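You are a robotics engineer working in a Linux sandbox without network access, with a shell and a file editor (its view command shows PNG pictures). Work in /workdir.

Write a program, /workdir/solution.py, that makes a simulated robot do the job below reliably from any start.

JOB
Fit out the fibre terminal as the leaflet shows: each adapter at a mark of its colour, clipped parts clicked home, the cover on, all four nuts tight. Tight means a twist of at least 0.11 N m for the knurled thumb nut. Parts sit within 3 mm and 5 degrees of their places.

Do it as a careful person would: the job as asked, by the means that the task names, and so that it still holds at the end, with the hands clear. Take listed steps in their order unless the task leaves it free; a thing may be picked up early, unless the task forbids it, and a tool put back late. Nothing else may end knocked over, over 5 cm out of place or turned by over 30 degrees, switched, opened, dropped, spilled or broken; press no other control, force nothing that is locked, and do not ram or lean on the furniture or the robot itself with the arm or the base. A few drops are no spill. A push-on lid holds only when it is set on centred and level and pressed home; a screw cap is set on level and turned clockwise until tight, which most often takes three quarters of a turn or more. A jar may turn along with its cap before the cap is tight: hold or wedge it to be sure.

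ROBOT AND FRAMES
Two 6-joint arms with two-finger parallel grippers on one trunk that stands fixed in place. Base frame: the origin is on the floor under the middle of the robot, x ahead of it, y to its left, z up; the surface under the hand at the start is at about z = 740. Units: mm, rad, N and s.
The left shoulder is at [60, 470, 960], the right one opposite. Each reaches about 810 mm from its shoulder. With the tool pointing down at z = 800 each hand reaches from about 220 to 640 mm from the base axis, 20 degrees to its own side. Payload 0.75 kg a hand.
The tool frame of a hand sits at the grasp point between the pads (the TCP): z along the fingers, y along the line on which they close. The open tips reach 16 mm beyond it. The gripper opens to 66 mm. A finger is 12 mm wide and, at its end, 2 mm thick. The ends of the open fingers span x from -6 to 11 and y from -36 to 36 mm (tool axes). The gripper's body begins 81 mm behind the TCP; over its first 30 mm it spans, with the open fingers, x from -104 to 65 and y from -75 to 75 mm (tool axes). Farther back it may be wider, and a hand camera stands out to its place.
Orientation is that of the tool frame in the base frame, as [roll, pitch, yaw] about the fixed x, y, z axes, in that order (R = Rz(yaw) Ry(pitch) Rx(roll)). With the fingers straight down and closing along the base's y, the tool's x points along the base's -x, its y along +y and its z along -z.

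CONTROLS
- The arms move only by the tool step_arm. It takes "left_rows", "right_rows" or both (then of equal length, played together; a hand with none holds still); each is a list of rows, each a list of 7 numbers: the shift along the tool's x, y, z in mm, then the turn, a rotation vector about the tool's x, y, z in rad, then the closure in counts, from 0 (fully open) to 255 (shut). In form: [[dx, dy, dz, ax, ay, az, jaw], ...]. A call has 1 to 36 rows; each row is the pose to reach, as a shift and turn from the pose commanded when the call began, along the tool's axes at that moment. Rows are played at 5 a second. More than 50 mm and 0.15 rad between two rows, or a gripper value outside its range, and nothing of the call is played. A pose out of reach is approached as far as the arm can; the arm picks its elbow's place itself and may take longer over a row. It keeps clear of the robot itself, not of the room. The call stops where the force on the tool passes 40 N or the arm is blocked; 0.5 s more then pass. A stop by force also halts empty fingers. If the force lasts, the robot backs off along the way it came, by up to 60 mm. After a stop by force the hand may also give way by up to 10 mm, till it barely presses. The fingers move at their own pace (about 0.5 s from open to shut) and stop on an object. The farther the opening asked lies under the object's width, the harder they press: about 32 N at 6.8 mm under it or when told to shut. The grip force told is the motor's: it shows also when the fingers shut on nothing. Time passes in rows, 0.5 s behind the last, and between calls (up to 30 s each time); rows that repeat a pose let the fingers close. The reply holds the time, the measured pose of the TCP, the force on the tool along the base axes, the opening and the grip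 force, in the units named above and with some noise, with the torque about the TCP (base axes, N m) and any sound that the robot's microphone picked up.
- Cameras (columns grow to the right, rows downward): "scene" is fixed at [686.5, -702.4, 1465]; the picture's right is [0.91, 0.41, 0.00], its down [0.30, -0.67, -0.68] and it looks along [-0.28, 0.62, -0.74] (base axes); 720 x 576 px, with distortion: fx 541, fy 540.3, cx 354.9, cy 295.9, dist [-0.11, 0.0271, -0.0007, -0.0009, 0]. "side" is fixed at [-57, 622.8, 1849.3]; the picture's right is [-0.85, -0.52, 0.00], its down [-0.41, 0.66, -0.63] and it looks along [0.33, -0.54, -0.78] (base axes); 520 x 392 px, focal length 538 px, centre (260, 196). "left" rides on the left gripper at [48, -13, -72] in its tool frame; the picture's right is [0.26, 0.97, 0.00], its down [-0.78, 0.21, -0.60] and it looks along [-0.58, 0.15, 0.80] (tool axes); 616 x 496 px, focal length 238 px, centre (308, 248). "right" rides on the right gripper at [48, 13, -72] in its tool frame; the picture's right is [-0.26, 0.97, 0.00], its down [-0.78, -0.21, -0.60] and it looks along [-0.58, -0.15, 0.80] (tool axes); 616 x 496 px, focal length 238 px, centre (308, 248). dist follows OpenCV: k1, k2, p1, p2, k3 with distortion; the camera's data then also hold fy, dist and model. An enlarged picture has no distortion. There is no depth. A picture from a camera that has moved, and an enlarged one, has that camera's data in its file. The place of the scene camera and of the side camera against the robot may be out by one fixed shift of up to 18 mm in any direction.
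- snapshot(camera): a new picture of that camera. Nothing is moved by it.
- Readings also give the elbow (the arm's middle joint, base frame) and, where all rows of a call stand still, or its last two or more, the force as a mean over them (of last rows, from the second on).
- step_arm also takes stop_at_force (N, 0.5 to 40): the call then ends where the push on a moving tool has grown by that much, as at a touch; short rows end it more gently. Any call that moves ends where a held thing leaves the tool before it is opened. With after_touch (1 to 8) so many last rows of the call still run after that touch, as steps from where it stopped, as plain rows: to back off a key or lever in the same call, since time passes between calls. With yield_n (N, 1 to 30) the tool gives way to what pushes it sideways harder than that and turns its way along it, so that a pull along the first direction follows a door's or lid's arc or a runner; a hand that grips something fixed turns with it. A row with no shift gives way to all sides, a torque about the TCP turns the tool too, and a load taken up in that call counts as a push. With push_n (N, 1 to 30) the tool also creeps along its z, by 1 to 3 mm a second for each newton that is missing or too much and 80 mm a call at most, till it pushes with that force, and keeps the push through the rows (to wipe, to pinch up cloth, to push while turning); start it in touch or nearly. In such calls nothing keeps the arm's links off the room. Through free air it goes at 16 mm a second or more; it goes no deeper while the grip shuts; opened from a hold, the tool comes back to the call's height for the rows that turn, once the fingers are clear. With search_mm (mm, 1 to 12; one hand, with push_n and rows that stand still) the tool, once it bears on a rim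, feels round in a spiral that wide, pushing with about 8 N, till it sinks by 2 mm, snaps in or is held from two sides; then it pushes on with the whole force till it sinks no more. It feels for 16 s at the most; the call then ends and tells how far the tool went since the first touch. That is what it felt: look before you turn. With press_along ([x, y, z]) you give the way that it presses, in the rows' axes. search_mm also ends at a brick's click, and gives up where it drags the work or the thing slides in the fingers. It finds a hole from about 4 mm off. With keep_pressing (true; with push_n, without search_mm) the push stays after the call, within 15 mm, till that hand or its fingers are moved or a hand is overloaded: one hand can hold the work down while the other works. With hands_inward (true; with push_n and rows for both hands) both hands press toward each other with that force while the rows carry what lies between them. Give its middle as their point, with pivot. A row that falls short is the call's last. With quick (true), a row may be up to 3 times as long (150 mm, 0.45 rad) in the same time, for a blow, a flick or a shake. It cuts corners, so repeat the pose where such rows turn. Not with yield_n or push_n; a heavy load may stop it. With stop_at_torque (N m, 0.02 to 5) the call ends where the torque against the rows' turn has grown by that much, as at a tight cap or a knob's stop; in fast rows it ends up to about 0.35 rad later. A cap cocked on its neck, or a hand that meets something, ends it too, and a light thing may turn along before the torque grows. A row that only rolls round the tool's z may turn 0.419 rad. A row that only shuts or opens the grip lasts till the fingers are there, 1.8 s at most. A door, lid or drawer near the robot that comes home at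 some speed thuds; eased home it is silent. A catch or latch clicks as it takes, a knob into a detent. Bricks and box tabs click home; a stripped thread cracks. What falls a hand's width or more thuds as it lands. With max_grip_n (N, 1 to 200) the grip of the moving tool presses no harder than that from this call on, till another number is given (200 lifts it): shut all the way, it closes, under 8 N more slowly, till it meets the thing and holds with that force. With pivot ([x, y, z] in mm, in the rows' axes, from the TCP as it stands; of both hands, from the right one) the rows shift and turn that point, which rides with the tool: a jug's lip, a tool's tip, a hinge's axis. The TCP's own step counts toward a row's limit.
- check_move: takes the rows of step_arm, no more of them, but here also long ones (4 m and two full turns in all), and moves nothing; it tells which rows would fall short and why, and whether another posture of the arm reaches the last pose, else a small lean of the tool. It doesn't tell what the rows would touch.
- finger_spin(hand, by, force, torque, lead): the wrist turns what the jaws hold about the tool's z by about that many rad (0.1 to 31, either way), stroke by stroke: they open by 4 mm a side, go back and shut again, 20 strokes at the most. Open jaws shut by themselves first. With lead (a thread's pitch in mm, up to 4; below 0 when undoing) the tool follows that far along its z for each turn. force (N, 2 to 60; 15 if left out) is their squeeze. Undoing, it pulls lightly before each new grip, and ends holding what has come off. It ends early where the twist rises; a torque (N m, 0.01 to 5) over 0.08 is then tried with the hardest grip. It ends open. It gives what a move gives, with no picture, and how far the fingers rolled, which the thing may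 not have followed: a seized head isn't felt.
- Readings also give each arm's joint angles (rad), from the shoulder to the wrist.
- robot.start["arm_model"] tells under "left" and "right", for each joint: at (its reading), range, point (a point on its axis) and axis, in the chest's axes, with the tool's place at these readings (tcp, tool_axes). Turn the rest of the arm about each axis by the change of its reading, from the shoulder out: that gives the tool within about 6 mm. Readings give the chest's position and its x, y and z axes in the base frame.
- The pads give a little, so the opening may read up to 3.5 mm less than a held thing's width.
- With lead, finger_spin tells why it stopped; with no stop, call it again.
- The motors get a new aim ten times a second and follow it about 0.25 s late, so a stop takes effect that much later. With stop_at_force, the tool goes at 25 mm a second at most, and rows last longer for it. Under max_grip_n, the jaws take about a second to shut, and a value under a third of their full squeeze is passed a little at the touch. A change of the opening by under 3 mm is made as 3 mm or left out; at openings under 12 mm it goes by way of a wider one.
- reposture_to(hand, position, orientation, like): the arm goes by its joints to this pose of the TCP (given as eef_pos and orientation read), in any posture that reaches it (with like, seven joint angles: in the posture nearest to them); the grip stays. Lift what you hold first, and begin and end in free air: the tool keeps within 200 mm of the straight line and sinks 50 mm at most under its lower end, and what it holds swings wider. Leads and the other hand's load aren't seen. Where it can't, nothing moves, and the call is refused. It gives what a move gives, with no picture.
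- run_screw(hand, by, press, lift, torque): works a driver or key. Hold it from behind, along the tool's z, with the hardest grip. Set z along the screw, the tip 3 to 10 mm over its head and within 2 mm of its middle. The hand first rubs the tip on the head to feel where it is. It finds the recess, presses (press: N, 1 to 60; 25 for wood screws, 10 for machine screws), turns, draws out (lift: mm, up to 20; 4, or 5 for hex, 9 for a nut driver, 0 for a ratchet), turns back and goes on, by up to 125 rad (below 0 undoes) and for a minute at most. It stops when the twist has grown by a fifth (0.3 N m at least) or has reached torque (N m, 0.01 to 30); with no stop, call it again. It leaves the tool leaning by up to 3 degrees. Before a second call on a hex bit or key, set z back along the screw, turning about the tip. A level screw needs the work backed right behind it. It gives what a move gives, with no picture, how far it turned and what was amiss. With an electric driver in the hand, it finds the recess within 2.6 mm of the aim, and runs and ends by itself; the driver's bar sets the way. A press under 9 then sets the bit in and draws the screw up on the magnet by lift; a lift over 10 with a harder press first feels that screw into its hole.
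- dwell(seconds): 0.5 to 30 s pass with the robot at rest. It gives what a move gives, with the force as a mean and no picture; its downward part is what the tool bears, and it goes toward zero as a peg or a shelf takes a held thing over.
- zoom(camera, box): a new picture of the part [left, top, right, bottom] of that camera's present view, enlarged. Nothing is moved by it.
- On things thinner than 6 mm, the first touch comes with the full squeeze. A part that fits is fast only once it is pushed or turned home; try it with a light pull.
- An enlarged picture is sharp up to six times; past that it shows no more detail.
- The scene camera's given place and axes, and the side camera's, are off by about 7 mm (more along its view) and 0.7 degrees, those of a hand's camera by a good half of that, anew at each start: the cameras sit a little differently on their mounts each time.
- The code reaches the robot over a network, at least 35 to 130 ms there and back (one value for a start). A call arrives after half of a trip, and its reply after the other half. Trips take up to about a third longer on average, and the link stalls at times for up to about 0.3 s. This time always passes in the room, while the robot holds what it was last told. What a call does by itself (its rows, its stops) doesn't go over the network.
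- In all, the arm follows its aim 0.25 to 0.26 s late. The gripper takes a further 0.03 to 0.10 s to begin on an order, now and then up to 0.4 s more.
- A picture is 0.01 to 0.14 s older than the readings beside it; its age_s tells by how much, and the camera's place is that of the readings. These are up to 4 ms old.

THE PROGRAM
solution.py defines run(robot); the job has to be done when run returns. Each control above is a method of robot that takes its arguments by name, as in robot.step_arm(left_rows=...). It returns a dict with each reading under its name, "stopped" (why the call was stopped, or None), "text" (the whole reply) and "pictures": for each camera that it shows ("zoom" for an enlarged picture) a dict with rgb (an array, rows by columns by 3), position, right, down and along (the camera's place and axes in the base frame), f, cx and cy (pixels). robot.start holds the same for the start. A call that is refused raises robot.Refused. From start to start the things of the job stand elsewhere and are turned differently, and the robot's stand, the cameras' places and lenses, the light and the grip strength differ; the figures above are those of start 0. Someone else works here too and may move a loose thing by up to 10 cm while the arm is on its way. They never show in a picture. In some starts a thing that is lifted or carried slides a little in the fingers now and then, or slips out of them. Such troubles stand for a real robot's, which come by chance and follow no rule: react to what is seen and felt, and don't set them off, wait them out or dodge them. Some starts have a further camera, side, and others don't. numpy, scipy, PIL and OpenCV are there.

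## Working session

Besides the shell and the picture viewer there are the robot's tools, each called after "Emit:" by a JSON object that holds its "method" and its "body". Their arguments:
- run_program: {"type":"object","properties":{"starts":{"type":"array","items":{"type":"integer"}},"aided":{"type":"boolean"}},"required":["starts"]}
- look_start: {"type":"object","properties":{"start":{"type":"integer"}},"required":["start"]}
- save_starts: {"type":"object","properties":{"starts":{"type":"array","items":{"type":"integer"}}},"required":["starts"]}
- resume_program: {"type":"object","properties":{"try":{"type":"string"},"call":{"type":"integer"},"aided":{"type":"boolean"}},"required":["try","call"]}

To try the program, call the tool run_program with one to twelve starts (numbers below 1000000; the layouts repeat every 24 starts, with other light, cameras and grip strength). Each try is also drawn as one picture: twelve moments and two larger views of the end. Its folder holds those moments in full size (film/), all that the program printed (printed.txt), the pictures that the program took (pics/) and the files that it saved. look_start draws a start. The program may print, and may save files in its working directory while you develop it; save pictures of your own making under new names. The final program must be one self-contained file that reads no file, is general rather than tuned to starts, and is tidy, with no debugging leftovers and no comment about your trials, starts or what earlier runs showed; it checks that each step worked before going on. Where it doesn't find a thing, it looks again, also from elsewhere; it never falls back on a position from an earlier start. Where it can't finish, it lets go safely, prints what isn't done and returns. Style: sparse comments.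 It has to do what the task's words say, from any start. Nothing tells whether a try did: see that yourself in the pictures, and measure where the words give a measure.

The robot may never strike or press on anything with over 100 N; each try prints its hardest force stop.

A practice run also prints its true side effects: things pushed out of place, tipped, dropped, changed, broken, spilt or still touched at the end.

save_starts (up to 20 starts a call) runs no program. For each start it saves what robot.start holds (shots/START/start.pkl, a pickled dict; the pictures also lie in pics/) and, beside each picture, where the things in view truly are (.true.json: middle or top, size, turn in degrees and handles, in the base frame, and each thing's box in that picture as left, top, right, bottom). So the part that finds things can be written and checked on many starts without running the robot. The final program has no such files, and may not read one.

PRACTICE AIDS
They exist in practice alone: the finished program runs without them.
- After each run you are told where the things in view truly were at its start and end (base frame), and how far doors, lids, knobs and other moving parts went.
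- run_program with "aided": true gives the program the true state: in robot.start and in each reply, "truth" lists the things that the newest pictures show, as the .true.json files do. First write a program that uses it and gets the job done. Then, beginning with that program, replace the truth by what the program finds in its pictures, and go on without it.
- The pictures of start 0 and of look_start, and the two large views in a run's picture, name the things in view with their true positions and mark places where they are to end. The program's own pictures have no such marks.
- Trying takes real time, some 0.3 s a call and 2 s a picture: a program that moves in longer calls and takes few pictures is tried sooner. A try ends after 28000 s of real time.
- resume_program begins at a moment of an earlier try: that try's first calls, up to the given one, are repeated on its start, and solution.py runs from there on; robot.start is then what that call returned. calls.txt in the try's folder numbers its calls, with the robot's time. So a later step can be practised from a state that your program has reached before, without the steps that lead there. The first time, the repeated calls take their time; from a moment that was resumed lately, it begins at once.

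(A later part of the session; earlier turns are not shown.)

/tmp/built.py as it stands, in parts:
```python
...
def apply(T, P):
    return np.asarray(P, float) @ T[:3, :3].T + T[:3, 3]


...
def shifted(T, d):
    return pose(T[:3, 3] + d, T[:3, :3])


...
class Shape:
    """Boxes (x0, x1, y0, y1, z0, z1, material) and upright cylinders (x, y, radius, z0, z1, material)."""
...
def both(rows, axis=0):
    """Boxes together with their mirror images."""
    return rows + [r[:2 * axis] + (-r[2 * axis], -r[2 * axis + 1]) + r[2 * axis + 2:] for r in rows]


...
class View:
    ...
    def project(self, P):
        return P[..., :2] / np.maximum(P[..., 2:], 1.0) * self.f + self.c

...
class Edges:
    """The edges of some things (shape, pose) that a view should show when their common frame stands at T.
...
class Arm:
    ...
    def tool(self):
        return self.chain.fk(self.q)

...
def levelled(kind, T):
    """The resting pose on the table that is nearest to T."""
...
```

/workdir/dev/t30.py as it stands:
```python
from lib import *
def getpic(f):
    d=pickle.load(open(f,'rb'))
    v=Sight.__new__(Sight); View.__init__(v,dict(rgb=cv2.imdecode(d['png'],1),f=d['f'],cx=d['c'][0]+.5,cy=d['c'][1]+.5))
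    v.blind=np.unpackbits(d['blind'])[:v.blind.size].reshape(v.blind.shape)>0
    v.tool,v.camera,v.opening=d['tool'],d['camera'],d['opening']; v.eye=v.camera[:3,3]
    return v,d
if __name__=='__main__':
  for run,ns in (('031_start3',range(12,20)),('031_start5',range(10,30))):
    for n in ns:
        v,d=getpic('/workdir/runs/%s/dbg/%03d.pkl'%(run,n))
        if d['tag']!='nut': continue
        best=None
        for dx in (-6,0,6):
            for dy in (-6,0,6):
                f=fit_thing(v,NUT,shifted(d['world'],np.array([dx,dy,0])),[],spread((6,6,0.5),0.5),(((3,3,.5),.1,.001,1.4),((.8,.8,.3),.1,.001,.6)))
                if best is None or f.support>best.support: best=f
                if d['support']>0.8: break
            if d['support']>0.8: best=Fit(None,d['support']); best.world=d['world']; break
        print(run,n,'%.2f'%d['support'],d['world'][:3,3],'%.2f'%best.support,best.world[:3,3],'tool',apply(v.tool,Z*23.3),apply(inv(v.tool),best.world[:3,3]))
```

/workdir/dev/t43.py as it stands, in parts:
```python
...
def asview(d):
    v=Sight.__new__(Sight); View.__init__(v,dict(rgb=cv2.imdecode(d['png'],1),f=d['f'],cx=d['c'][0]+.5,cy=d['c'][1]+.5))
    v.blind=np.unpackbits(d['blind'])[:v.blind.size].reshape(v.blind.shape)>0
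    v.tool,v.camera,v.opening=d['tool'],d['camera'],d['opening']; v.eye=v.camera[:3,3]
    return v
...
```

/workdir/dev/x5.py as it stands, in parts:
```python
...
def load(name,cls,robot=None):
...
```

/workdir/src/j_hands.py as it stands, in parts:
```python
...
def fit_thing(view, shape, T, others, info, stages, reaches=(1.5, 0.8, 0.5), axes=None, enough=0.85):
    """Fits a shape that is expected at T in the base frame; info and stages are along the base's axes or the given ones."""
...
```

```bash
cd /workdir; for r in runs/040_start* runs/038_start*; do echo -n "$r: "; grep '^pick .* adapter' $r/printed.txt | sed 's/.* z \([-0-9.]*\) .*/\1/' | tr '\n' ' ' | cut -c1-100; echo -n " | other: "; grep '^pick' $r/printed.txt | grep -v adapter | sed 's/.* z \([-0-9.]*\) .*/\1/' | tr '\n' ' ' | cut -c1-90; done; cat src/c_models.py; cat dev/show.sh; grep -A2 '^W ' runs/040_start28/printed.txt
```

```text
runs/040_start0: 0.10 -0.48 -1.19 -1.94 -0.49 -1.33 -1.99 -0.81 -0.67 
 | other: -2.18 -0.83 0.58 -0.44 0.61 -0.55 0.46 -2.08 -2.84 -2.81 -1.37 -0.77 -0.26 -0.77 -0.33 -0.
runs/040_start12: -1.21 -1.07 -1.50 -0.96 -1.53 -0.85 -1.23 
 | other: -1.17 -0.50 -0.74 -0.28 -0.69 -0.42 -0.84 -0.61 -1.39 -0.28 -0.02 -0.81 -0.36 -0.60 0.89 0
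runs/040_start13: -0.96 -0.63 -0.81 -1.28 -0.77 -0.54 -0.52 -0.80 -0.50 -0.53 
 | other: 0.11 0.72 1.00 0.58 0.03 0.62 -0.24 0.57 0.38 0.46 -0.05 0.62 0.51 
runs/040_start15: -0.76 -0.38 
 | other: -0.48 0.10 0.00 0.31 0.05 -0.05 0.05 -0.07 0.05 0.00 0.00 0.12 
runs/040_start26: -0.03 -0.47 -0.17 -0.54 -0.15 -0.31 -0.32 -0.39 
 | other: -0.19 0.66 0.99 0.54 1.01 0.63 0.47 -0.52 1.50 0.94 -0.09 0.66 0.73 1.06 0.35 -0.60 0.39 0
runs/040_start27: -1.85 -1.85 -1.53 -1.39 -1.79 -2.49 
 | other: -1.86 -0.20 -0.84 -1.17 -0.60 -0.37 0.02 -2.06 -1.38 -1.74 -1.33 0.32 -2.34 -0.43 -1.84 -1
runs/040_start28: -1.22 -1.25 -1.37 -1.51 -1.54 -2.70 -1.53 -1.54 -1.10 -2.54 -2.05 -1.93 -0.86 -2.77 -2.18 -1.75 -2.5
 | other: -1.40 -0.57 -1.25 0.11 -1.16 -0.20 0.69 -0.47 -0.25 -0.15 0.86 -0.31 -1.25 -2.62 -0.83 -1.
runs/040_start31: -1.44 -1.13 -1.41 -1.20 -1.14 -1.33 -1.50 -1.03 -1.04 
 | other: -1.23 -0.78 -0.26 -0.69 -0.27 -1.08 0.41 -0.03 -0.18 0.19 0.35 -0.12 -0.08 -0.12 -0.17 0.2
runs/040_start32: -0.27 -0.01 -0.34 -0.62 0.41 0.48 0.02 -0.84 0.04 -0.79 0.46 -0.09 -1.25 1.00 0.30 -0.30 
 | other: 0.65 0.81 0.91 0.66 0.28 0.84 0.78 0.77 0.32 1.06 1.13 1.43 0.80 0.59 1.62 0.48 2.12 -0.68
runs/040_start43: -1.63 -0.88 -1.44 -1.29 -1.24 -1.15 -1.43 -1.10 
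 | other: -0.89 0.05 0.03 0.72 0.34 -0.45 -0.10 0.42 -0.83 -0.16 0.09 -0.43 -0.38 0.08 -0.09 -0.34 -
runs/038_start17: -1.12 -0.86 -1.23 -1.55 -0.70 -0.93 -0.55 0.09 -0.34 
 | other: -0.85 -0.18 0.94 0.12 1.15 0.88 0.00 1.11 1.44 -0.13 -0.35 -0.71 -0.03 -0.48 -0.28 1.68 0.
runs/038_start18: -0.49 -0.91 -0.54 -0.62 -0.55 -0.84 -1.29 -0.50 
 | other: -0.16 0.39 0.59 0.81 0.40 1.28 1.78 1.58 0.22 -0.19 0.38 0.92 0.81 0.09 -0.05 -0.88 0.16 0
runs/038_start19: -1.53 -0.66 -1.20 -1.28 -0.96 -1.75 -1.35 -1.63 
 | other: -1.05 0.24 0.31 0.50 -0.16 -0.58 -0.03 1.01 -0.65 -0.41 0.11 0.12 0.61 0.29 0.14 0.37 -0.3
runs/038_start24: 1.55 0.32 -0.01 -1.18 0.77 -0.06 -1.10 0.58 0.02 
 | other: -0.98 0.24 1.76 0.43 2.17 0.57 -0.37 0.86 -0.81 0.46 1.66 0.26 0.26 -0.20 0.40 1.28 0.38 0
runs/038_start25: -1.72 -1.83 -2.39 -1.57 -1.37 -1.46 
 | other: -2.20 -0.42 -1.12 -0.46 -0.73 -0.67 -0.39 -0.79 -1.63 -0.35 -0.62 -0.98 -0.98 -1.79 -2.86 
runs/038_start37: -0.40 -0.48 -0.45 -1.79 -0.57 -0.16 -0.30 0.25 0.09 
 | other: 0.12 1.06 1.10 1.08 0.16 -0.71 0.57 0.23 0.69 -0.03 0.51 1.61 0.30 -0.06 0.59 -0.12 1.29 


# ---------------------------------------------------------------- the terminal's parts, origins in the middle of their feet

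SLOTS = [29 * (k - 2.5) for k in range(6)]
NOTCHES, POSTS, PINS = (-72, -42), (-70, -26), (1, 87)
CLAMP_STUDS, COVER_STUDS = (-83, -31), (-111, 111)
MARK_Y = -53.5


def both(rows, axis=0):
    """Boxes together with their mirror images."""
    return rows + [r[:2 * axis] + (-r[2 * axis], -r[2 * axis + 1]) + r[2 * axis + 2:] for r in rows]


def painted(rows, material):
    return [r + (material,) for r in rows]


def shell_shape():
    boxes = both([(97, 100, -68, 68, 0, 22), (100, 111, -7.5, 7.5, 0, 20)])
    boxes += [(-100, 100, -68, 68, 0, 4), (-100, 100, 65, 68, 0, 7.1), (-100, 100, -68, -59, 0, 11.3),
              (-100, -79.85, 65, 68, 0, 22), (-64.15, -49.85, 65, 68, 0, 22), (-34.15, 100, 65, 68, 0, 22),
              (-91, -23, 31, 45, 0, 12), (14.8, 77.2, -38.2, -36.15, 0, 9.8), (14.8, 77.2, -21.85, -19.8, 0, 9.8),
              (14.8, 16.85, -38.2, -19.8, 0, 9.8), (75.15, 77.2, -38.2, -19.8, 0, 9.8)]
    for a, b in zip([None] + SLOTS, SLOTS + [None]):
        for half, y0, y1, top in ((6.85, -68, -65.85, 22), (6.85, -61.15, -59, 22), (10.75, -65.85, -61.15, 19)):
            boxes.append((-100 if a is None else a + half, 100 if b is None else b - half, y0, y1, 0, top))
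    marks = [(x - 6, x + 6, MARK_Y - 4, MARK_Y + 4, 4, 4.05, MARK) for x in SLOTS]
    white = ([(x, 0, 7.5, 0, 35) for x in COVER_STUDS] + [(x, -10, 5, 0, 15.5) for x in POSTS]
             + [(x, -10, 3.35, 18.25, 18.3) for x in POSTS] + [(x, 20, 6, 0, 15.65) for x in PINS]
             + [(x, 20, 2.45, 15.65, 25.65) for x in PINS])
    steel = [(x, 0, 2.5, 35, 47.3) for x in COVER_STUDS] + [(x, 38, 2.5, 12, 25.9) for x in CLAMP_STUDS]
    return Shape(painted(boxes, WHITE) + marks, painted(white, WHITE) + painted(steel, STEEL))


def adapter_shape(colour):
    ports = both(both([(0.75, 5.45, 12.5, 13.65, 2.45, 7.6, WHITE)]), 1)
    return Shape([(-6.45, 6.45, -13.45, 13.45, 0, 10, colour), (-10.45, 10.45, -1.5, 1.5, 0, 10, colour)] + ports)


def deck_shape():
    frame = both([(2.85, 35.15, 12.15, 14.15, 0, 8.4), (5.7, 32.3, 11.3, 12.2, 0, 3.9)], 1)
    frame += [(x, x + 2, -14.15, 14.15, 0, 8.4) for x in (2.85, 33.15)]
    boxes = [(-49.9, 49.9, -26.9, 26.9, 0, 3.6)] + both([(-49.9, 49.9, 24, 26.9, 0, 10.45)], 1) + both(frame)
    return Shape(painted(boxes, SLATE), [(x, 0, 2.85, 3.6, 3.65, STEEL) for x in (-43, 43)])


def cover_shape():
    handle = [(-32, 32, -8, 8, 18, 31.6), (-30.5, 30.5, -6.5, 6.5, 33.3, 33.35)]
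    return Shape(painted(handle + both([(99.1, 120, -9, 9, 12.7, 18)]), WHITE),
                 [(x, 0, 3.1, 18, 18.05, HOLE) for x in COVER_STUDS])


HERE = np.eye(4)
SHELL, DECK, COVER = shell_shape(), deck_shape(), cover_shape()
SPOOL = Shape(cyls=[(0, 0, 19.4, 14.4, 16.8, YELLOW), (0, 0, 15.65, 0, 14.4, YELLOW), (0, 0, 5.2, 16.8, 16.85, HOLE)])
NUT = Shape(cyls=[(0, 0, 9.25, 3.8, 13.7, BLACK), (0, 0, 6.2, 0, 3.8, BLACK), (0, 0, 2.8, 13.7, 13.75, HOLE)])
CLAMP = Shape([(-33.8, 33.8, -6.85, 6.85, 0, 7.6, RED)], [(x, 0, 3.05, 7.6, 7.65, HOLE) for x in (-26, 26)])
GROMMET = Shape(painted(both([(-10.45, 10.45, 2.5, 5.45, 0, 15)], 1) + [(-7.3, 7.3, -2.5, 2.5, 1.2, 15)], BLACK))
HOLDER = Shape(painted([(-13, 13, -11, 11, 0, 10.6)]
                       + [(-13, 13, y - 0.8, y + 0.8, 10.6, 14.7) for y in np.arange(-3, 4) * 3.4], ORANGE))
SPLITTER = Shape([(-27.3, 27.3, -5.35, 5.35, 0.3, 14.4, STEEL)] + both([(24, 28, -6, 6, 1, 13.6, SLATE)]))
#!/bin/bash
# show.sh run [from] [to] : condensed log
grep -v '^$' /workdir/runs/$1*/printed.txt -h | sed -n "/^=== site ${2:-0} /,/^=== site ${3:-99} /p" | grep -v -e '  dry' -e '  down' | cut -c1-${4:-150}
W [463.86 -73.2  738.81] -90.31 misses [2.3, 2.8, 0.6, 2.9, 0.6, 2.6, 1.0, 2.3, 1.8, 3.8, 2.2, 2.9, 1.9, 1.8, 2.3, 1.6, 1.8, 1.8, 1.3, 1.4, 2.7, 2.1, 2.7]
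[(array([-0.7 , -0.04,  0.02,  0.69,  0.02, -3.48]), array([-2.98, -4.87, -3.86,  0.2 , -0.19,  0.17])), (array([ 1.02, -0.04, -0.11, -3.32, -0.83,  0.74]), array([-1.25, -2.18, -5.3 , -0.15,  0.29, -0.08]))]
marks [ 0.42  0.4  -0.34 -0.36  0.46 -0.4 ] [14 16 16 16 15 13]
```

```bash
cd /workdir; cat > dev/t51.py <<'E'
import re,glob,sys,collections,numpy as np
np.set_printoptions(precision=2,suppress=True,linewidth=200)
vec=lambda s:np.array(s.split(),float)
D=collections.defaultdict(list); T=collections.defaultdict(list); H=collections.defaultdict(list)
for f in sorted(sum((glob.glob('/workdir/runs/%s*/printed.txt'%a) for a in sys.argv[1:]),[])):
    kind=None; taps=0; per=collections.defaultdict(list); lastF=None; wr=0; z=None; first=None
    for l in open(f):
        m=re.match(r'=== site (\d+) (.*?) call',l)
        if m:
            if kind and lastF is not None: D[kind].append(lastF); T[kind].append((taps,wr)); per[kind].append(lastF)
            kind=m.group(2).split()[-1]; taps=0; lastF=None; wr=0
        m=re.match(r'   F \d+ \[(.*?)\]',l)
        if m: lastF=vec(m.group(1))
        if l.startswith('  tap '): taps+=1
        if 'wriggle' in l or 'rock' in l: wr+=1
    print(f.split('/')[-2],*[(k,np.mean(v,0)) for k,v in per.items() if k in('adapter','grommet','holder','spool')])
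for k in D: print(k,len(D[k]),np.mean(D[k],0),np.std(D[k],0),'taps',np.bincount(np.array(T[k])[:,0]),'wriggles',np.mean(np.array(T[k])[:,1]>0))
E
python3 dev/t51.py 037 038 040
```

```text
037_start14
038_start17 ('spool', array([-0.58, -0.81,  0.65])) ('adapter', array([-1.65, -0.56,  0.27])) ('grommet', array([-0.71, -0.33, -0.05])) ('holder', array([-0.67,  0.34,  0.66]))
038_start18 ('spool', array([ 0.54,  0.48, -0.34])) ('adapter', array([-0.69,  0.05, -0.68])) ('grommet', array([ 0.11, -0.79, -0.26])) ('holder', array([0.72, 0.68, 0.79]))
038_start19 ('spool', array([-0.86,  0.8 ,  0.74])) ('adapter', array([-1.81,  0.1 , -1.  ])) ('grommet', array([-0.47,  1.25, -0.31]))
038_start24 ('spool', array([-0.12,  0.56, -0.05])) ('adapter', array([-1.33,  0.15, -0.77])) ('grommet', array([-0.24,  0.62,  0.2 ])) ('holder', array([-0.95,  0.  ,  1.19]))
038_start25 ('spool', array([ 0.12,  0.67, -0.09])) ('adapter', array([-1.76, -0.09, -3.04])) ('grommet', array([-0.15,  0.55, -0.15])) ('holder', array([-0.58, -0.69,  1.57]))
038_start37 ('spool', array([ 0.03, -0.24,  0.48])) ('adapter', array([-1.73, -0.07,  0.72])) ('grommet', array([-0.58, -0.23, -0.39]))
040_start0 ('spool', array([ 0.59,  0.59, -0.49])) ('adapter', array([-0.56,  0.07, -1.  ])) ('grommet', array([0.44, 0.55, 0.39])) ('holder', array([-0.72, -0.48,  1.26]))
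040_start12 ('spool', array([-0.05, -0.51, -0.34])) ('adapter', array([-1.17, -0.39,  0.61])) ('grommet', array([ 0.14, -0.47,  0.26])) ('holder', array([0.97, 1.16, 0.88]))
040_start13 ('spool', array([ 1.36, -0.11, -0.04])) ('adapter', array([-0.9 ,  0.52,  1.78])) ('grommet', array([ 2.01, -0.47, -0.2 ]))
040_start15
040_start26 ('spool', array([-0.33,  0.19,  0.94])) ('adapter', array([-1.08, -0.36,  2.92])) ('grommet', array([ 0.02, -0.21,  0.8 ])) ('holder', array([0.01, 0.11, 1.37]))
040_start27 ('spool', array([ 0.15,  0.65, -0.12])) ('adapter', array([-1.53, -0.  , -0.19])) ('grommet', array([-0.01,  0.58, -0.35])) ('holder', array([-0.41,  0.73,  0.93]))
040_start28 ('spool', array([-0.27, -0.49,  0.27])) ('adapter', array([-1.89, -0.58, -2.25])) ('grommet', array([-0.66, -0.38, -0.39])) ('holder', array([-0.66,  0.45,  1.49]))
040_start31 ('spool', array([-0.48, -0.19,  0.64])) ('adapter', array([-1.39, -0.37, -0.2 ])) ('grommet', array([-0.59,  0.07, -0.16])) ('holder', array([0.13, 0.1 , 0.6 ]))
040_start32 ('spool', array([ 0.29, -0.54,  0.75])) ('adapter', array([-0.8 , -0.45, -0.02])) ('grommet', array([ 0.09, -0.33,  0.13])) ('holder', array([-0.23,  0.35,  0.98]))
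040_start43 ('spool', array([-0.32, -0.72,  0.47])) ('adapter', array([-0.96, -0.59, -1.23])) ('grommet', array([-1.96, -0.38, -0.56])) ('holder', array([0.48, 0.73, 0.64]))
spool 30 [0.   0.02 0.23] [0.61 0.66 0.64] taps [ 0 29  1] wriggles 0.3
splitter 15 [0.11 0.1  0.65] [0.57 0.46 0.57] taps [0 4 4 2 3 0 1 1] wriggles 0.6666666666666666
adapter 90 [-1.28 -0.17 -0.27] [0.54 0.53 2.49] taps [ 0 75 11  2  1  1] wriggles 0.9
grommet 30 [-0.17  0.   -0.07] [0.91 0.65 0.45] taps [ 0 14  9  2  2  2  1] wriggles 0.13333333333333333
clamp 14 [-0.45  0.44 -0.11] [0.89 0.73 0.74] taps [0 5 5 3 0 1] wriggles 0.07142857142857142
deck 12 [0.15 0.27 1.08] [0.49 0.38 0.21] taps [ 0 11  0  1] wriggles 0.0
holder 24 [-0.16  0.29  1.03] [0.63 0.52 0.49] taps [ 0 20  3  1] wriggles 0.3333333333333333
cover 11 [-0.18  0.08 -0.35] [0.75 0.67 0.89] taps [0 6 3 1 0 0 0 0 0 0 0 0 0 0 0 0 0 0 1] wriggles 0.09090909090909091
```

```bash
cd /workdir; cat dev/lib.py dev/x5.py; cat src/d_fit.py
```

```text
import glob,sys,pickle,json
for _f in sorted(glob.glob('/workdir/src/*.py')):
    exec(compile(open(_f).read(),_f,'exec'),globals())
np.set_printoptions(suppress=True,linewidth=200,precision=2)
from mont import mont
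def campose(p):
    u,_,v=np.linalg.svd(np.c_[p['right'],p['down'],p['along']])
    return pose(p['position'],u@v)
def draw(view,edges,T,met=None,scale=1,img=None):
    if img is None: img=cv2.resize(view.rgb[:,:,::-1],None,fx=scale,fy=scale,interpolation=cv2.INTER_CUBIC).copy()
    uv=view.project(apply(T,edges.P))
    for k,p in enumerate(uv):
        c=(0,255,255) if met is None else ((0,255,0) if met[k]>0.25 else (0,0,255))
        cv2.circle(img,tuple(((p+0.5)*scale*16-8).astype(int)),12,c,-1,cv2.LINE_AA,4)
    return img
import os
_n=[0]
def SAY(*a): print(*[('%.2f'%x if isinstance(x,(float,np.floating)) else x) for x in a],flush=True)
def LOG(view,fit,tag):
    _n[0]+=1
    try:
        img=(255*(view.rgb[:,:,::-1]/255.)**0.7).astype(np.uint8).copy()
        if hasattr(fit,'edges'): draw(view,fit.edges[0],fit.T,fit.met,img=img)
        cv2.putText(img,'%d %s %.2f/%d'%(_n[0],tag,fit.support,fit.count),(4,22),0,0.8,(0,255,255),2)
        os.makedirs('dbg',exist_ok=True); cv2.imwrite('dbg/%03d.jpg'%_n[0],img)
    except Exception as e: print('LOG',e)
def DEV(f,*a):
    try: f(*a)
    except Trouble as e: SAY('  dev trouble',e)
def MARK_STEP(b,site): pass
_LOG=LOG
def LOG(view,fit,tag):
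    if not fit: return
    _LOG(view,fit,tag)
    try:
        d=dict(tag=tag,n=_n[0],f=view.f,c=view.c,tool=view.tool,camera=view.camera,opening=view.opening,world=view.camera@fit.T if not hasattr(fit,'world') else fit.world,support=fit.support,png=cv2.imencode('.jpg',view.rgb,[1,96])[1],blind=np.packbits(view.blind))
        pickle.dump(d,open('dbg/%03d.pkl'%_n[0],'wb'))
    except Exception as e: print('LOG',e)
from lib import *
import traceback,copy,time
Arm.heard=lambda a:[l for l in a.text.split('\n') if not l.startswith(('left','right','time','chest','stops so'))]
class Proxy:
    def __init__(s,r,n=0): s._r=r; s.n=n; s.start=r.start; s.Refused=r.Refused; s.t=0
    def __getattr__(s,k):
        f=getattr(s._r,k)
        def g(**a):
            s.n+=1; r=f(**a); s.t=r.get('time_s',s.t)
            if r.get('stopped') or k in('finger_spin',) or 'heard' in r['text'] or 'short' in r['text'] or 'would meet' in r['text']:
                SAY('  [%d %s]'%(s.n,k),[l for l in r['text'].split('\n') if 'short' in l or 'meet' in l or not l.startswith(('left','right','time','chest','stops so'))])
            return r
        return g
def save(b,name):
    r=b.robot; b.robot=None
    for a in b.arms: a.robot=None; a.sightings=[]
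    b.calls=r.n
    kinds={id(k):k.name for k in LOOSE+(shell_kind,)}
    class P(pickle.Pickler):
        def persistent_id(s,o): return kinds.get(id(o))
    g,u=b.ground,b.usable
    import gzip
    with gzip.open(name,'wb',compresslevel=1) as f: P(f).dump(b.__dict__)
    b.robot=r
    for a in b.arms: a.robot=r
def load(name,cls,robot=None):
    import gzip
    kinds={k.name:k for k in LOOSE+(shell_kind,)}
    class U(pickle.Unpickler):
        def persistent_load(s,i): return kinds[i]
    b=cls.__new__(cls); b.__dict__.update(U(gzip.open(name,'rb')).load())
    if robot is not None:
        b.robot=Proxy(robot,b.calls)
        for a in b.arms: a.robot=b.robot; a.snaps=0; a.take(robot.start)
    return b
def pic(v): return dict(rgb=v.rgb,f=v.f,cx=v.c[0]+.5,cy=v.c[1]+.5,motors=v.motors,opening=v.opening)


# ---------------------------------------------------------------- edge fitting

class View:
    """A picture with its lens; points are given in the camera's frame."""

    def __init__(self, picture):
        self.rgb = np.ascontiguousarray(picture["rgb"][..., :3])
        self.f = float(picture["f"])
        self.c = np.array([picture["cx"], picture["cy"]], float) - 0.5
        self.size = np.array(self.rgb.shape[1::-1])
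        self.log = cv2.GaussianBlur(np.log(self.rgb.astype(np.float32) + 12), (0, 0), 0.8)
        self.blind = np.zeros(self.rgb.shape[:2], bool)
        self.slopes = {}

    def slope(self, blur):
        """The gradients of the picture blurred by about so many pixels."""
        blur = 1.15 ** round(np.log(blur) / np.log(1.15))
        if blur not in self.slopes:
            soft = cv2.GaussianBlur(self.log, (0, 0), blur)
            self.slopes[blur] = [cv2.Sobel(soft, cv2.CV_32F, *k, scale=blur / 4) * ~self.blind[..., None]
                                 for k in ((1, 0), (0, 1))]
        return self.slopes[blur]

    def project(self, P):
        return P[..., :2] / np.maximum(P[..., 2:], 1.0) * self.f + self.c

    def rays(self, uv):
        uv = np.asarray(uv, float)
        return np.concatenate([(uv - self.c) / self.f, np.ones(uv.shape[:-1] + (1,))], -1)

    def shows(self, uv, margin=2):
        inside = ((uv >= margin) & (uv < self.size - 1 - margin)).all(-1)
        i = np.clip(np.round(uv), 0, self.size - 1).astype(int)
        return inside & ~self.blind[i[..., 1], i[..., 0]]

    def sample(self, uv):
        return cv2.remap(self.log, uv.astype(np.float32), None, cv2.INTER_LINEAR, borderMode=cv2.BORDER_REPLICATE)


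class Edges:
    """The edges of some things (shape, pose) that a view should show when their common frame stands at T.

    Other things hide them or lie behind them; floor is the table's pose in that frame."""

    def __init__(self, view, things, T, others=(), floor=None, up=Z, pixels=5.0):
        self.view = view
        eye, R = inv(T)[:3, 3], T[:3, :3]
        P, D, owner = [], [], []
        for k, (shape, at) in enumerate(things):
            depth = max(apply(T @ at, shape.centre)[2], 90)
            p, d, o = shape.outline(apply(inv(at), eye), max(pixels * depth / view.f, 0.35))
            P.append(apply(at, p))
            D.append(d @ at[:3, :3].T)
            owner.append(o + 1000 * k)
        P, D, owner = np.vstack(P), np.vstack(D), np.concatenate(owner)
        C = apply(T, P)
        uv = view.project(C)
        along = (view.project(apply(T, P + 0.1 * D)) - uv) * C[:, 2:] / view.f / 0.1
        keep = (C[:, 2] > 20) & view.shows(uv) & (norm(along, axis=1) > 0.3)
        every = list(things) + list(others)
        keep[keep] = (1 - cast_all(every, eye, P[keep] - eye)[0]) * C[keep, 2] < 0.4
        P, D, C, uv, owner, along = P[keep], D[keep], C[keep], uv[keep], owner[keep], unit(along[keep])
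        normal = np.c_[-along[:, 1], along[:, 0]]
        step = np.maximum(0.3 * view.f / C[:, 2:], 0.9)
        sides = []
        for sign in (-1, 1):
            rays = view.rays(uv + sign * step * normal) @ R
            t, n, m = cast_all(every, eye, rays)
            if floor is not None:
                on = ~np.isfinite(t)
                t[on] = (floor[:3, 3] - eye) @ floor[:3, 2] / (rays[on] @ floor[:3, 2])
                n[on], m[on] = floor[:3, 2], MAT
            sides.append((np.minimum(t, 1e4), n, m, np.log(ALBEDO[m] * (0.72 + 0.28 * (n @ up))[:, None] + 12)))
        (t0, n0, m0, c0), (t1, n1, m1, c1) = sides
        folded, stepped = (n0 * n1).sum(1) < 0.6, np.abs(t0 - t1) > 2.5 + 3 * step[:, 0] * C[:, 2] / view.f
        keep = ((m0 != m1) | folded | stepped) & (m0 != FINGER) & (m1 != FINGER)
        change = c1 - c0
        change -= 0.85 * change.mean(1, keepdims=True) * ((m0 != m1) & (VIVID[m0] | VIVID[m1]))[:, None]
        self.sure = ((m0 != m1) & ~VAGUE[m0] & ~VAGUE[m1] & (norm(change, axis=1) > 0.45))[keep]
        self.P, self.D, self.owner, self.change = P[keep], D[keep], owner[keep], change[keep]
        self.weight = np.where(self.sure, 1.0, 0.5)

    def geometry(self, T):
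        """Pixels, normals in the picture, and how the pixels move along these with a nudge of T."""
        v, R = self.view, T[:3, :3]
        C = apply(T, self.P)
        uv = v.project(C)
        along = unit(v.project(C + 0.1 * self.D @ R.T) - uv)
        n = np.c_[-along[:, 1], along[:, 0]]
        g = (np.c_[n, -(n * C[:, :2]).sum(1) / C[:, 2]] * v.f / C[:, 2:]) @ R
        return uv, n, np.c_[g, np.cross(self.P, g)], v.f / C[:, 2]

    def strength(self, step):
        """How well steps of colour (points, offsets, 3) agree with the expected ones, 0 to 1."""
        want = np.where(norm(self.change, axis=1, keepdims=True) > 0.05, unit(self.change), 0)
        signed, size = (step * want[:, None]).sum(-1), norm(step, axis=-1)
        g = np.where(self.sure[:, None], np.maximum(signed, 0), 0.7 * size + 0.3 * signed)
        return g / (g + np.where(self.sure, 0.10, 0.06)[:, None])

    def search(self, T, reach):
        """Candidates for each edge point, as offsets along its normal within reach (mm), with their strengths."""
        uv, n, J, scale = self.geometry(T)
        half = int(np.clip(np.ceil(reach * np.median(scale)), 3, 40))
        offsets = np.arange(-half - 2, half + 3)
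        line = uv[:, None] + offsets[None, :, None] * n[:, None]
        across = np.c_[n[:, 1], -n[:, 0]][:, None] * 1.3
        colour = (self.view.sample(line) + self.view.sample(line + across) + self.view.sample(line - across)) / 3
        s = self.strength(colour[:, 2:] - colour[:, :-2])
        mid, before, after = s[:, 1:-1], s[:, :-2], s[:, 2:]
        peak = np.where((mid >= before) & (mid > after) & (mid > 0.2) & self.view.shows(line[:, 2:-2], 1), mid, 0)
        fine = offsets[2:-2] + np.clip(0.5 * (before - after) / np.minimum(before - 2 * mid + after, -1e-6), -0.5, 0.5)
        top = np.argsort(-peak, 1)[:, :4]
        return np.take_along_axis(fine, top, 1), np.take_along_axis(peak, top, 1), J, scale


class Fit:
    def __init__(self, T, support=0.0, count=0, info=None):
        self.T, self.support, self.count = T, support, count
        self.info = np.zeros((6, 6)) if info is None else info


def spread(shift, turn):
    """The information matrix of a pose that is known to so many mm and degrees."""
    return np.diag(1 / np.r_[np.broadcast_to(shift, 3), rad(np.broadcast_to(turn, 3))] ** 2)


def refine(edges, T, prior, info, reaches=(2.0, 0.8)):
    """Pulls the edges onto the pictures' own, against a prior pose with that information."""
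    edges = [e for e in edges if len(e.P) > 3]
    if not edges:
        return Fit(T)
    weight = np.concatenate([e.weight for e in edges])
    share = 1 / (1 + len(weight) / 60)
    for reach in reaches:
        offset, power, J, scale = (np.concatenate(part) for part in zip(*(e.search(T, reach) for e in edges)))
        noise = np.hypot(0.35, 0.1 * scale)
        d, off_prior, rows = np.zeros(6), gap(prior, T), np.arange(len(J))
        for width in np.geomspace(0.6 * reach, 0.2 * reach, 7):
            miss = offset - (J @ d)[:, None]
            belief = power ** 2 * np.exp(-0.5 * (miss / np.maximum(width * scale, 1.5 * noise)[:, None]) ** 2)
            best = belief.argmax(1)
            w = weight * belief[rows, best] / (belief[rows, best] + 0.15) / noise ** 2 * share
            H = J.T @ (J * w[:, None])
            d = d + np.linalg.solve(H + info, J.T @ (w * miss[rows, best]) - info @ (off_prior + d))
        T = nudge(T, d)
    met = (power * np.exp(-0.5 * ((offset - (J @ d)[:, None]) / (2 * noise[:, None])) ** 2)).max(1)
    fit = Fit(T, float(np.minimum(met / 0.5, 1) @ weight / weight.sum()), len(weight), H)
    fit.met, fit.miss, fit.edges = met, miss[rows, best], edges  #DEV
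    return fit


def scan(edges, poses, blur):
    """How well the edges agree with their picture, blurred by so many pixels, at each of many poses."""
    view = edges.view
    pick = np.linspace(0, len(edges.P) - 1, min(len(edges.P), 260)).astype(int)
    P, D = edges.P[pick], edges.D[pick]
    sure, weight, change = edges.sure[pick], edges.weight[pick], edges.change[pick]
    want = np.where(norm(change, axis=1, keepdims=True) > 0.05, unit(change), 0).astype(np.float32)
    gx, gy = view.slope(blur)
    scores = []
    for k in range(0, len(poses), 1500):
        Ts = np.asarray(poses[k:k + 1500], np.float32)
        Rt = Ts[:, :3, :3].transpose(0, 2, 1)
        C = P.astype(np.float32) @ Rt + Ts[:, None, :3, 3]
        uv = view.project(C).astype(np.float32)
        t = D.astype(np.float32) @ Rt
        t = t[..., :2] - C[..., :2] / C[..., 2:] * t[..., 2:]
        t /= norm(t, axis=-1, keepdims=True) + 1e-6
        step = (cv2.remap(gy, uv, None, cv2.INTER_LINEAR) * t[..., :1]
                - cv2.remap(gx, uv, None, cv2.INTER_LINEAR) * t[..., 1:])
        signed = np.einsum("pnk,nk->pn", step, want)
        g = np.where(sure, np.maximum(signed, 0), 0.7 * np.sqrt(np.einsum("pnk,pnk->pn", step, step)) + 0.3 * signed)
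        scores.append((g / (g + np.where(sure, 0.15, 0.08))) @ weight / weight.sum())
    return np.concatenate(scores)


def hunt(edges_at, T, middle, stages, count=1200):
    """Random search round T in stages of spreads (mm, degrees, share of the distance) and blur (mm)."""
    rng = np.random.default_rng(0)
    for shift, turn, depth, blur in stages:
        edges = edges_at(T)
        if len(edges.P) < 8:
            break
        sight = middle - inv(T)[:3, 3]
        for share in (1.0, 0.5):
            R = Rotation.from_rotvec(rng.normal(size=(count, 3)) * rad(turn) * share).as_matrix()
            moves = np.tile(HERE, (count + 1, 1, 1))
            moves[1:, :3, :3] = R
            moves[1:, :3, 3] = middle - R @ middle + share * (rng.normal(size=(count, 3)) * shift
                                                             + rng.normal(size=(count, 1)) * depth * sight)
            T = (T @ moves)[scan(edges, T @ moves, max(blur * edges.view.f / norm(sight), 0.8)).argmax()]
    return T
```

```bash
cd /workdir; cat dev/t43.py | head -30; python3 - <<'E'
import glob,pickle
for r in ('040_start28','040_start27'):
    for f in sorted(glob.glob('/workdir/runs/%s/dbg/*.pkl'%r)):
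        d=pickle.load(open(f,'rb'))
        if 'adapter' in d['tag']: print(r,d['n'],d['tag'],round(d['support'],2),end='; ')
    print()
E
```

```text
from t41 import *
from t30 import getpic
def asview(d):
    v=Sight.__new__(Sight); View.__init__(v,dict(rgb=cv2.imdecode(d['png'],1),f=d['f'],cx=d['c'][0]+.5,cy=d['c'][1]+.5))
    v.blind=np.unpackbits(d['blind'])[:v.blind.size].reshape(v.blind.shape)>0
    v.tool,v.camera,v.opening=d['tool'],d['camera'],d['opening']; v.eye=v.camera[:3,3]
    return v
def grooves(view,T):
    up=(apply(inv(T),view.eye)[2]>7.5)
    x,y=np.meshgrid(np.linspace(-4.5,4.5,19),np.arange(-50,51)/10)
    uv=view.pixels(apply(T,np.stack([x,y,0*x+15*up],-1)))
    light=np.median(view.sample(uv).mean(2),1)[:,None].astype(np.float32)
    dips=cv2.morphologyEx(light,cv2.MORPH_BLACKHAT,np.ones((23,1)))
    e=unit(apply(inv(T),view.eye)-[0,0,15*up])
    return dips[12:-12].sum()/10,abs(e[2]),view.shows(uv).mean(),up,view.f/norm(view.eye-T[:3,3])
if __name__=='__main__':
  for run,ok,h,s in labelled('grommet'):
    print(run,ok,np.array(grooves(asview(s),s['world'])),np.array(grooves(asview(h),h['world']))[:3],'%.2f'%s['support'])
  ims=[]
  for d in sorted(glob.glob('/workdir/runs/035*/')):
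    for f in sorted(glob.glob(d+'dbg/*.pkl')):
        p=pickle.load(open(f,'rb'))
        if p['tag']=='sight grommet' and abs(p['world'][2,2])<0.5:
            g=grooves(asview(p),p['world']); c=crop(p,grommet,15,170).copy(); cv2.putText(c,'%.2f %.2f %d'%(g[0],g[1],g[3]),(2,14),0,0.5,(0,0,255),2); ims.append(c)
  ims+=[ims[0]*0]*(-len(ims)%8)
  cv2.imwrite('/tmp/m.png',np.vstack([np.hstack(ims[k:k+8]) for k in range(0,len(ims),8)]))
040_start28 1 sight blue adapter 0.92; 040_start28 2 sight blue adapter 0.89; 040_start28 3 sight green adapter 0.91; 040_start28 20 sight green adapter 0.72; 040_start28 21 sight blue adapter 0.77; 040_start28 28 sight blue adapter 0.99; 040_start28 30 held blue adapter 0.97; 040_start28 32 sight blue adapter 0.98; 040_start28 34 held blue adapter 0.98; 040_start28 36 held blue adapter 0.96; 040_start28 38 sight green adapter 0.96; 040_start28 40 held green adapter 0.94; 040_start28 42 sight green adapter 0.93; 040_start28 44 held green adapter 0.96; 040_start28 46 held green adapter 0.92; 040_start28 48 held green adapter 0.93; 040_start28 49 sight green adapter 0.94; 040_start28 51 held green adapter 0.98; 040_start28 52 sight green adapter 0.92; 040_start28 53 sight green adapter 0.91; 040_start28 55 held green adapter 0.95; 040_start28 57 sight blue adapter 0.98; 040_start28 59 held blue adapter 0.96; 040_start28 60 sight blue adapter 0.95; 040_start28 61 sight blue adapter 0.93; 040_start28 62 sight blue adapter 0.92; 040_start28 63 sight blue adapter 0.97; 040_start28 65 held blue adapter 0.95; 040_start28 67 held blue adapter 0.95; 040_start28 68 sight blue adapter 0.9; 040_start28 69 sight blue adapter 0.94; 040_start28 70 sight blue adapter 1.0; 040_start28 71 sight blue adapter 0.97; 040_start28 73 held blue adapter 0.98; 040_start28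 75 sight green adapter 0.95; 040_start28 76 sight green adapter 0.9; 040_start28 77 sight green adapter 0.9; 040_start28 78 sight green adapter 0.92; 040_start28 80 held green adapter 0.94; 040_start28 81 sight green adapter 0.93; 040_start28 82 sight green adapter 0.86; 040_start28 83 sight green adapter 0.94; 040_start28 85 held green adapter 0.97; 040_start28 87 held green adapter 0.91; 
040_start27 1 second 0.58 green adapter 0.85; 040_start27 2 second 0.60 green adapter 0.84; 040_start27 3 second 0.77 green adapter 0.75; 040_start27 4 second 0.72 green adapter 0.84; 040_start27 23 sight blue adapter 0.89; 040_start27 25 held blue adapter 0.97; 040_start27 27 sight blue adapter 0.97; 040_start27 29 held blue adapter 0.95; 040_start27 31 held blue adapter 0.97; 040_start27 33 sight green adapter 0.87; 040_start27 35 held green adapter 0.95; 040_start27 37 sight green adapter 0.88; 040_start27 39 held green adapter 0.96; 040_start27 41 held green adapter 0.9; 040_start27 43 sight blue adapter 0.98; 040_start27 45 held blue adapter 0.96; 040_start27 47 sight green adapter 0.88; 040_start27 49 held green adapter 0.97; 
```

```bash
cd /workdir/dev; cat > t52.py <<'E'
from t43 import *
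def outline(d,shape,half,px=600):
    v=asview(d); T=inv(v.camera)@d['world']
    c=v.project(apply(T,shape.centre)); s=px/(2*half*v.f/apply(T,shape.centre)[2])
    M=np.array([[s,0,px/2-s*c[0]],[0,s,px/2-s*c[1]]])
    img=cv2.warpAffine((255*(v.rgb/255.)**0.75).astype(np.uint8)[:,:,::-1],M,(px,px),flags=cv2.INTER_CUBIC).copy()
    e=Edges(v,[(shape,HERE)],T,pixels=8)
    for p in v.project(apply(T,e.P)): cv2.circle(img,tuple(((M@np.r_[p,1])*16).astype(int)),18,(0,0,255),-1,cv2.LINE_AA,4)
    return img
if __name__=='__main__':
    L=lambda r,n:pickle.load(open('/workdir/runs/%s/dbg/%03d.pkl'%(r,n),'rb'))
    ims=[outline(L(*a),blue_adapter.shape,20) for a in (('040_start28',42),('040_start28',44),('040_start27',27),('040_start27',29))]
    cv2.imwrite('/tmp/m.png',np.vstack([np.hstack(ims[:2]),np.hstack(ims[2:])]))
E
python3 t52.py
```

```text
(no output)
```

View /tmp/m.png

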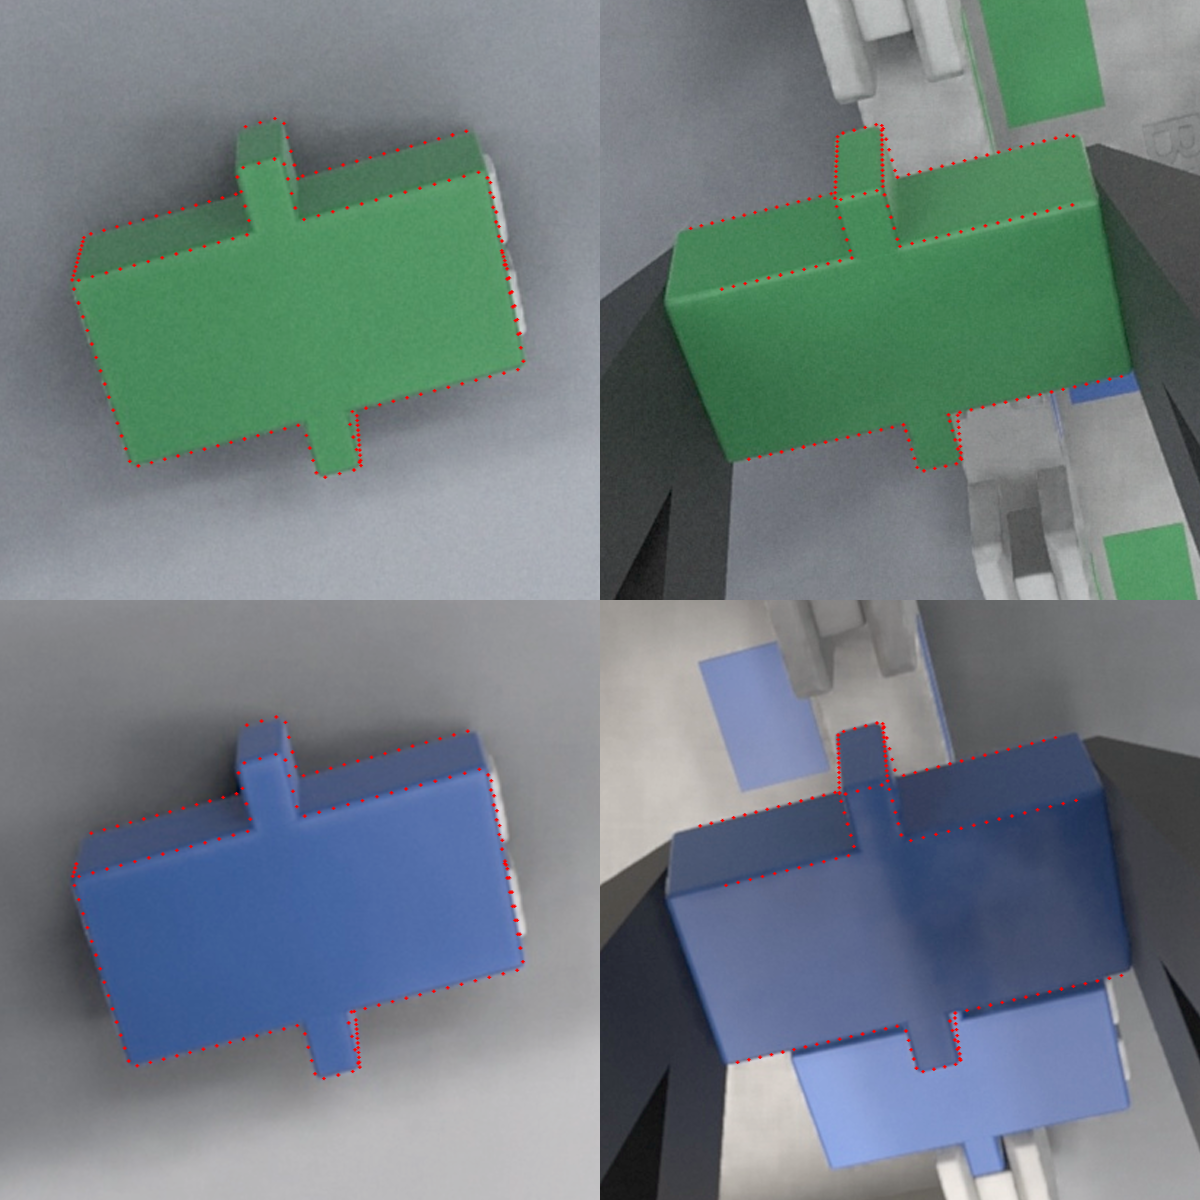

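```bash
cd /workdir/dev; cat > t53.py <<'E'
from t43 import *
from multiprocessing import Pool
def shape(colour,s,sz,sy,sf):
    ports = both(both([(0.75, 5.45, 12.5, 13.65, 2.45, 7.6, WHITE)]), 1)
    return Shape([(-6.45+s, 6.45-s, -13.45+sy, 13.45-sy, sz, 10-sz, colour), (-10.45+sf, 10.45-sf, -1.5+sy, 1.5-sy, sz, 10-sz, colour)] + ports)
P=[(0,0,0,0),(0.1,0.1,0.05,0.1),(0.15,0.15,0.1,0.15),(0.2,0.2,0.1,0.2),(0.1,0.25,0.1,0.1),(0.25,0.1,0.1,0.25),(0.15,0.15,0.1,0.3)]
def one(pair):
    s,h=[pickle.load(open(f,'rb')) for f in pair]; vs,vh=asview(s),asview(h); col=BLUE if 'blue' in s['tag'] else GREEN
    out=[]
    for p in P:
        sh=shape(col,*p)
        f=fit_thing(vs,sh,levelled(blue_adapter,s['world']),[],ON_TABLE,NEARBY)
        T=h['world']; R=T[:3,:3]; T0=levelled(blue_adapter,T); T0=shifted(T0,apply(T,sh.centre)-apply(T0,sh.centre))
        g=fit_thing(vh,sh,T0,[],*SLID,axes=vh.tool[:3,:3])
        a=inv(vh.tool); 
        out.append([f.world[2,3]-TABLE+(0 if f.world[2,2]>0 else -10),f.support,g.support,*apply(a@g.world,sh.centre),np.degrees((a@g.world)[0,2])*np.sign(g.world[2,2]),*(apply(a@h['world'],sh.centre))])
    return out
if __name__=='__main__':
    pairs=[]
    for d in sorted(glob.glob('/workdir/runs/040*/')+glob.glob('/workdir/runs/038*/')):
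        last=None
        for f in sorted(glob.glob(d+'dbg/*.pkl')):
            p=pickle.load(open(f,'rb'))
            if p['tag'].startswith('sight') : last=f if 'adapter' in p['tag'] and abs(p['world'][2,2])>0.9 else None
            if p['tag'].startswith('held') and last: pairs.append((last,f)); last=None
    print(len(pairs))
    R=np.array(Pool(2).map(one,pairs))
    for k,p in enumerate(P): print(p,R[:,k].mean(0),R[:,k].std(0)[[0,3,4,5,6]])
E
nproc; time python3 t53.py
```

```text
2
97
(0, 0, 0, 0) [-0.85  0.94  0.91  1.37 -0.32 13.79  2.1   1.6  -0.26 13.42] [0.74 1.14 0.27 1.09 1.06]
(0.1, 0.1, 0.05, 0.1) [ 0.02  0.93  0.91  2.12 -0.16 12.43  1.94  1.6  -0.26 13.42] [0.78 1.13 0.15 1.05 1.09]
(0.15, 0.15, 0.1, 0.15) [ 0.76  0.93  0.91  2.51 -0.08 11.74  1.84  1.6  -0.26 13.42] [0.94 1.11 0.11 1.06 1.21]
(0.2, 0.2, 0.1, 0.2) [ 1.    0.92  0.92  2.85 -0.01 11.12  1.73  1.6  -0.26 13.42] [0.96 1.08 0.11 1.07 1.22]
(0.1, 0.25, 0.1, 0.1) [ 0.66  0.93  0.92  2.44 -0.09 11.85  1.42  1.6  -0.26 13.42] [0.93 1.06 0.09 0.98 1.06]
(0.25, 0.1, 0.1, 0.25) [ 1.07  0.92  0.91  2.91  0.   11.04  2.19  1.6  -0.26 13.42] [0.94 1.1  0.11 1.09 1.22]
(0.15, 0.15, 0.1, 0.3) [ 0.88  0.93  0.92  2.66 -0.05 11.46  2.08  1.6  -0.26 13.42] [0.93 1.1  0.1  1.06 1.05]
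real	1m36.597s
user	2m55.083s
sys	0m2.407s
```

```bash
cd /workdir; ls shots/0 shots/0/pics 2>/dev/null | head -20; python3 - <<'E'
import json,glob
seen={}
for f in glob.glob('/workdir/shots/*/**/*.true.json',recursive=True):
    d=json.load(open(f))
    d=d if isinstance(d,list) else d.get('things',d)
    for t in d:
        seen.setdefault(t['name'],[]).append(t)
for k,v in seen.items(): print(k,len(v),v[0])
E
```

```text
shots/0:
pics
start.pkl

shots/0/pics:
000_left.json
000_left.png
000_left.true.json
000_right.json
000_right.png
000_right.true.json
000_scene.json
000_scene.png
000_scene.true.json
000_side.json
000_side.png
000_side.true.json
terminal shell 80 {'name': 'terminal shell', 'centre': [461.0, -176.0, 764.0], 'size': [237.0, 136.0, 48.0], 'yaw': -91.0, 'tilt': 0, 'foot_top_z': [740.0, 788.0], 'box': [182, 164, 305, 273]}
cable clamp 80 {'name': 'cable clamp', 'centre': [581.0, 45.0, 744.0], 'size': [68.0, 14.0, 8.0], 'yaw': 78.0, 'tilt': 0, 'foot_top_z': [740.0, 748.0], 'box': [261, 321, 290, 361]}
splice deck 80 {'name': 'splice deck', 'centre': [483.0, 61.0, 745.0], 'size': [100.0, 54.0, 11.0], 'yaw': 96.0, 'tilt': 0, 'foot_top_z': [740.0, 751.0], 'box': [291, 280, 358, 341]}
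clear terminal cover 80 {'name': 'clear terminal cover', 'centre': [486.0, -431.0, 757.0], 'size': [240.0, 136.0, 34.0], 'yaw': 173.0, 'tilt': 0, 'foot_top_z': [740.0, 774.0], 'box': [97, 109, 211, 192]}
blue adapter 240 {'name': 'blue adapter', 'centre': [410.0, -3.0, 745.0], 'size': [21.0, 27.0, 10.0], 'yaw': -74.0, 'tilt': 0, 'foot_top_z': [740.0, 750.0], 'box': [319, 251, 333, 268]}
green adapter 240 {'name': 'green adapter', 'centre': [295.0, -133.0, 745.0], 'size': [21.0, 27.0, 10.0], 'yaw': -126.0, 'tilt': 0, 'foot_top_z': [740.0, 750.0], 'box': [311, 178, 326, 189]}
cable grommet 160 {'name': 'cable grommet', 'centre': [591.0, -125.0, 746.0], 'size': [21.0, 11.0, 15.0], 'yaw': 147.0, 'tilt': 90, 'foot_top_z': [740.0, 751.0], 'box': [199, 269, 212, 281]}
fibre spool 160 {'name': 'fibre spool', 'centre': [305.0, 98.0, 748.0], 'size': [39.0, 39.0, 17.0], 'yaw': 164.0, 'tilt': 0, 'foot_top_z': [740.0, 757.0], 'box': [397, 249, 420, 270]}
splitter module 80 {'name': 'splitter module', 'centre': [326.0, -12.0, 746.0], 'size': [56.0, 12.0, 15.0], 'yaw': -2.0, 'tilt': 90, 'foot_top_z': [740.0, 752.0], 'box': [340, 218, 367, 242]}
knurled thumb nut 80 {'name': 'knurled thumb nut', 'centre': [620.0, -187.0, 747.0], 'size': [19.0, 19.0, 14.0], 'yaw': 167.0, 'tilt': 0, 'foot_top_z': [740.0, 754.0], 'box': [166, 255, 177, 267]}
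```

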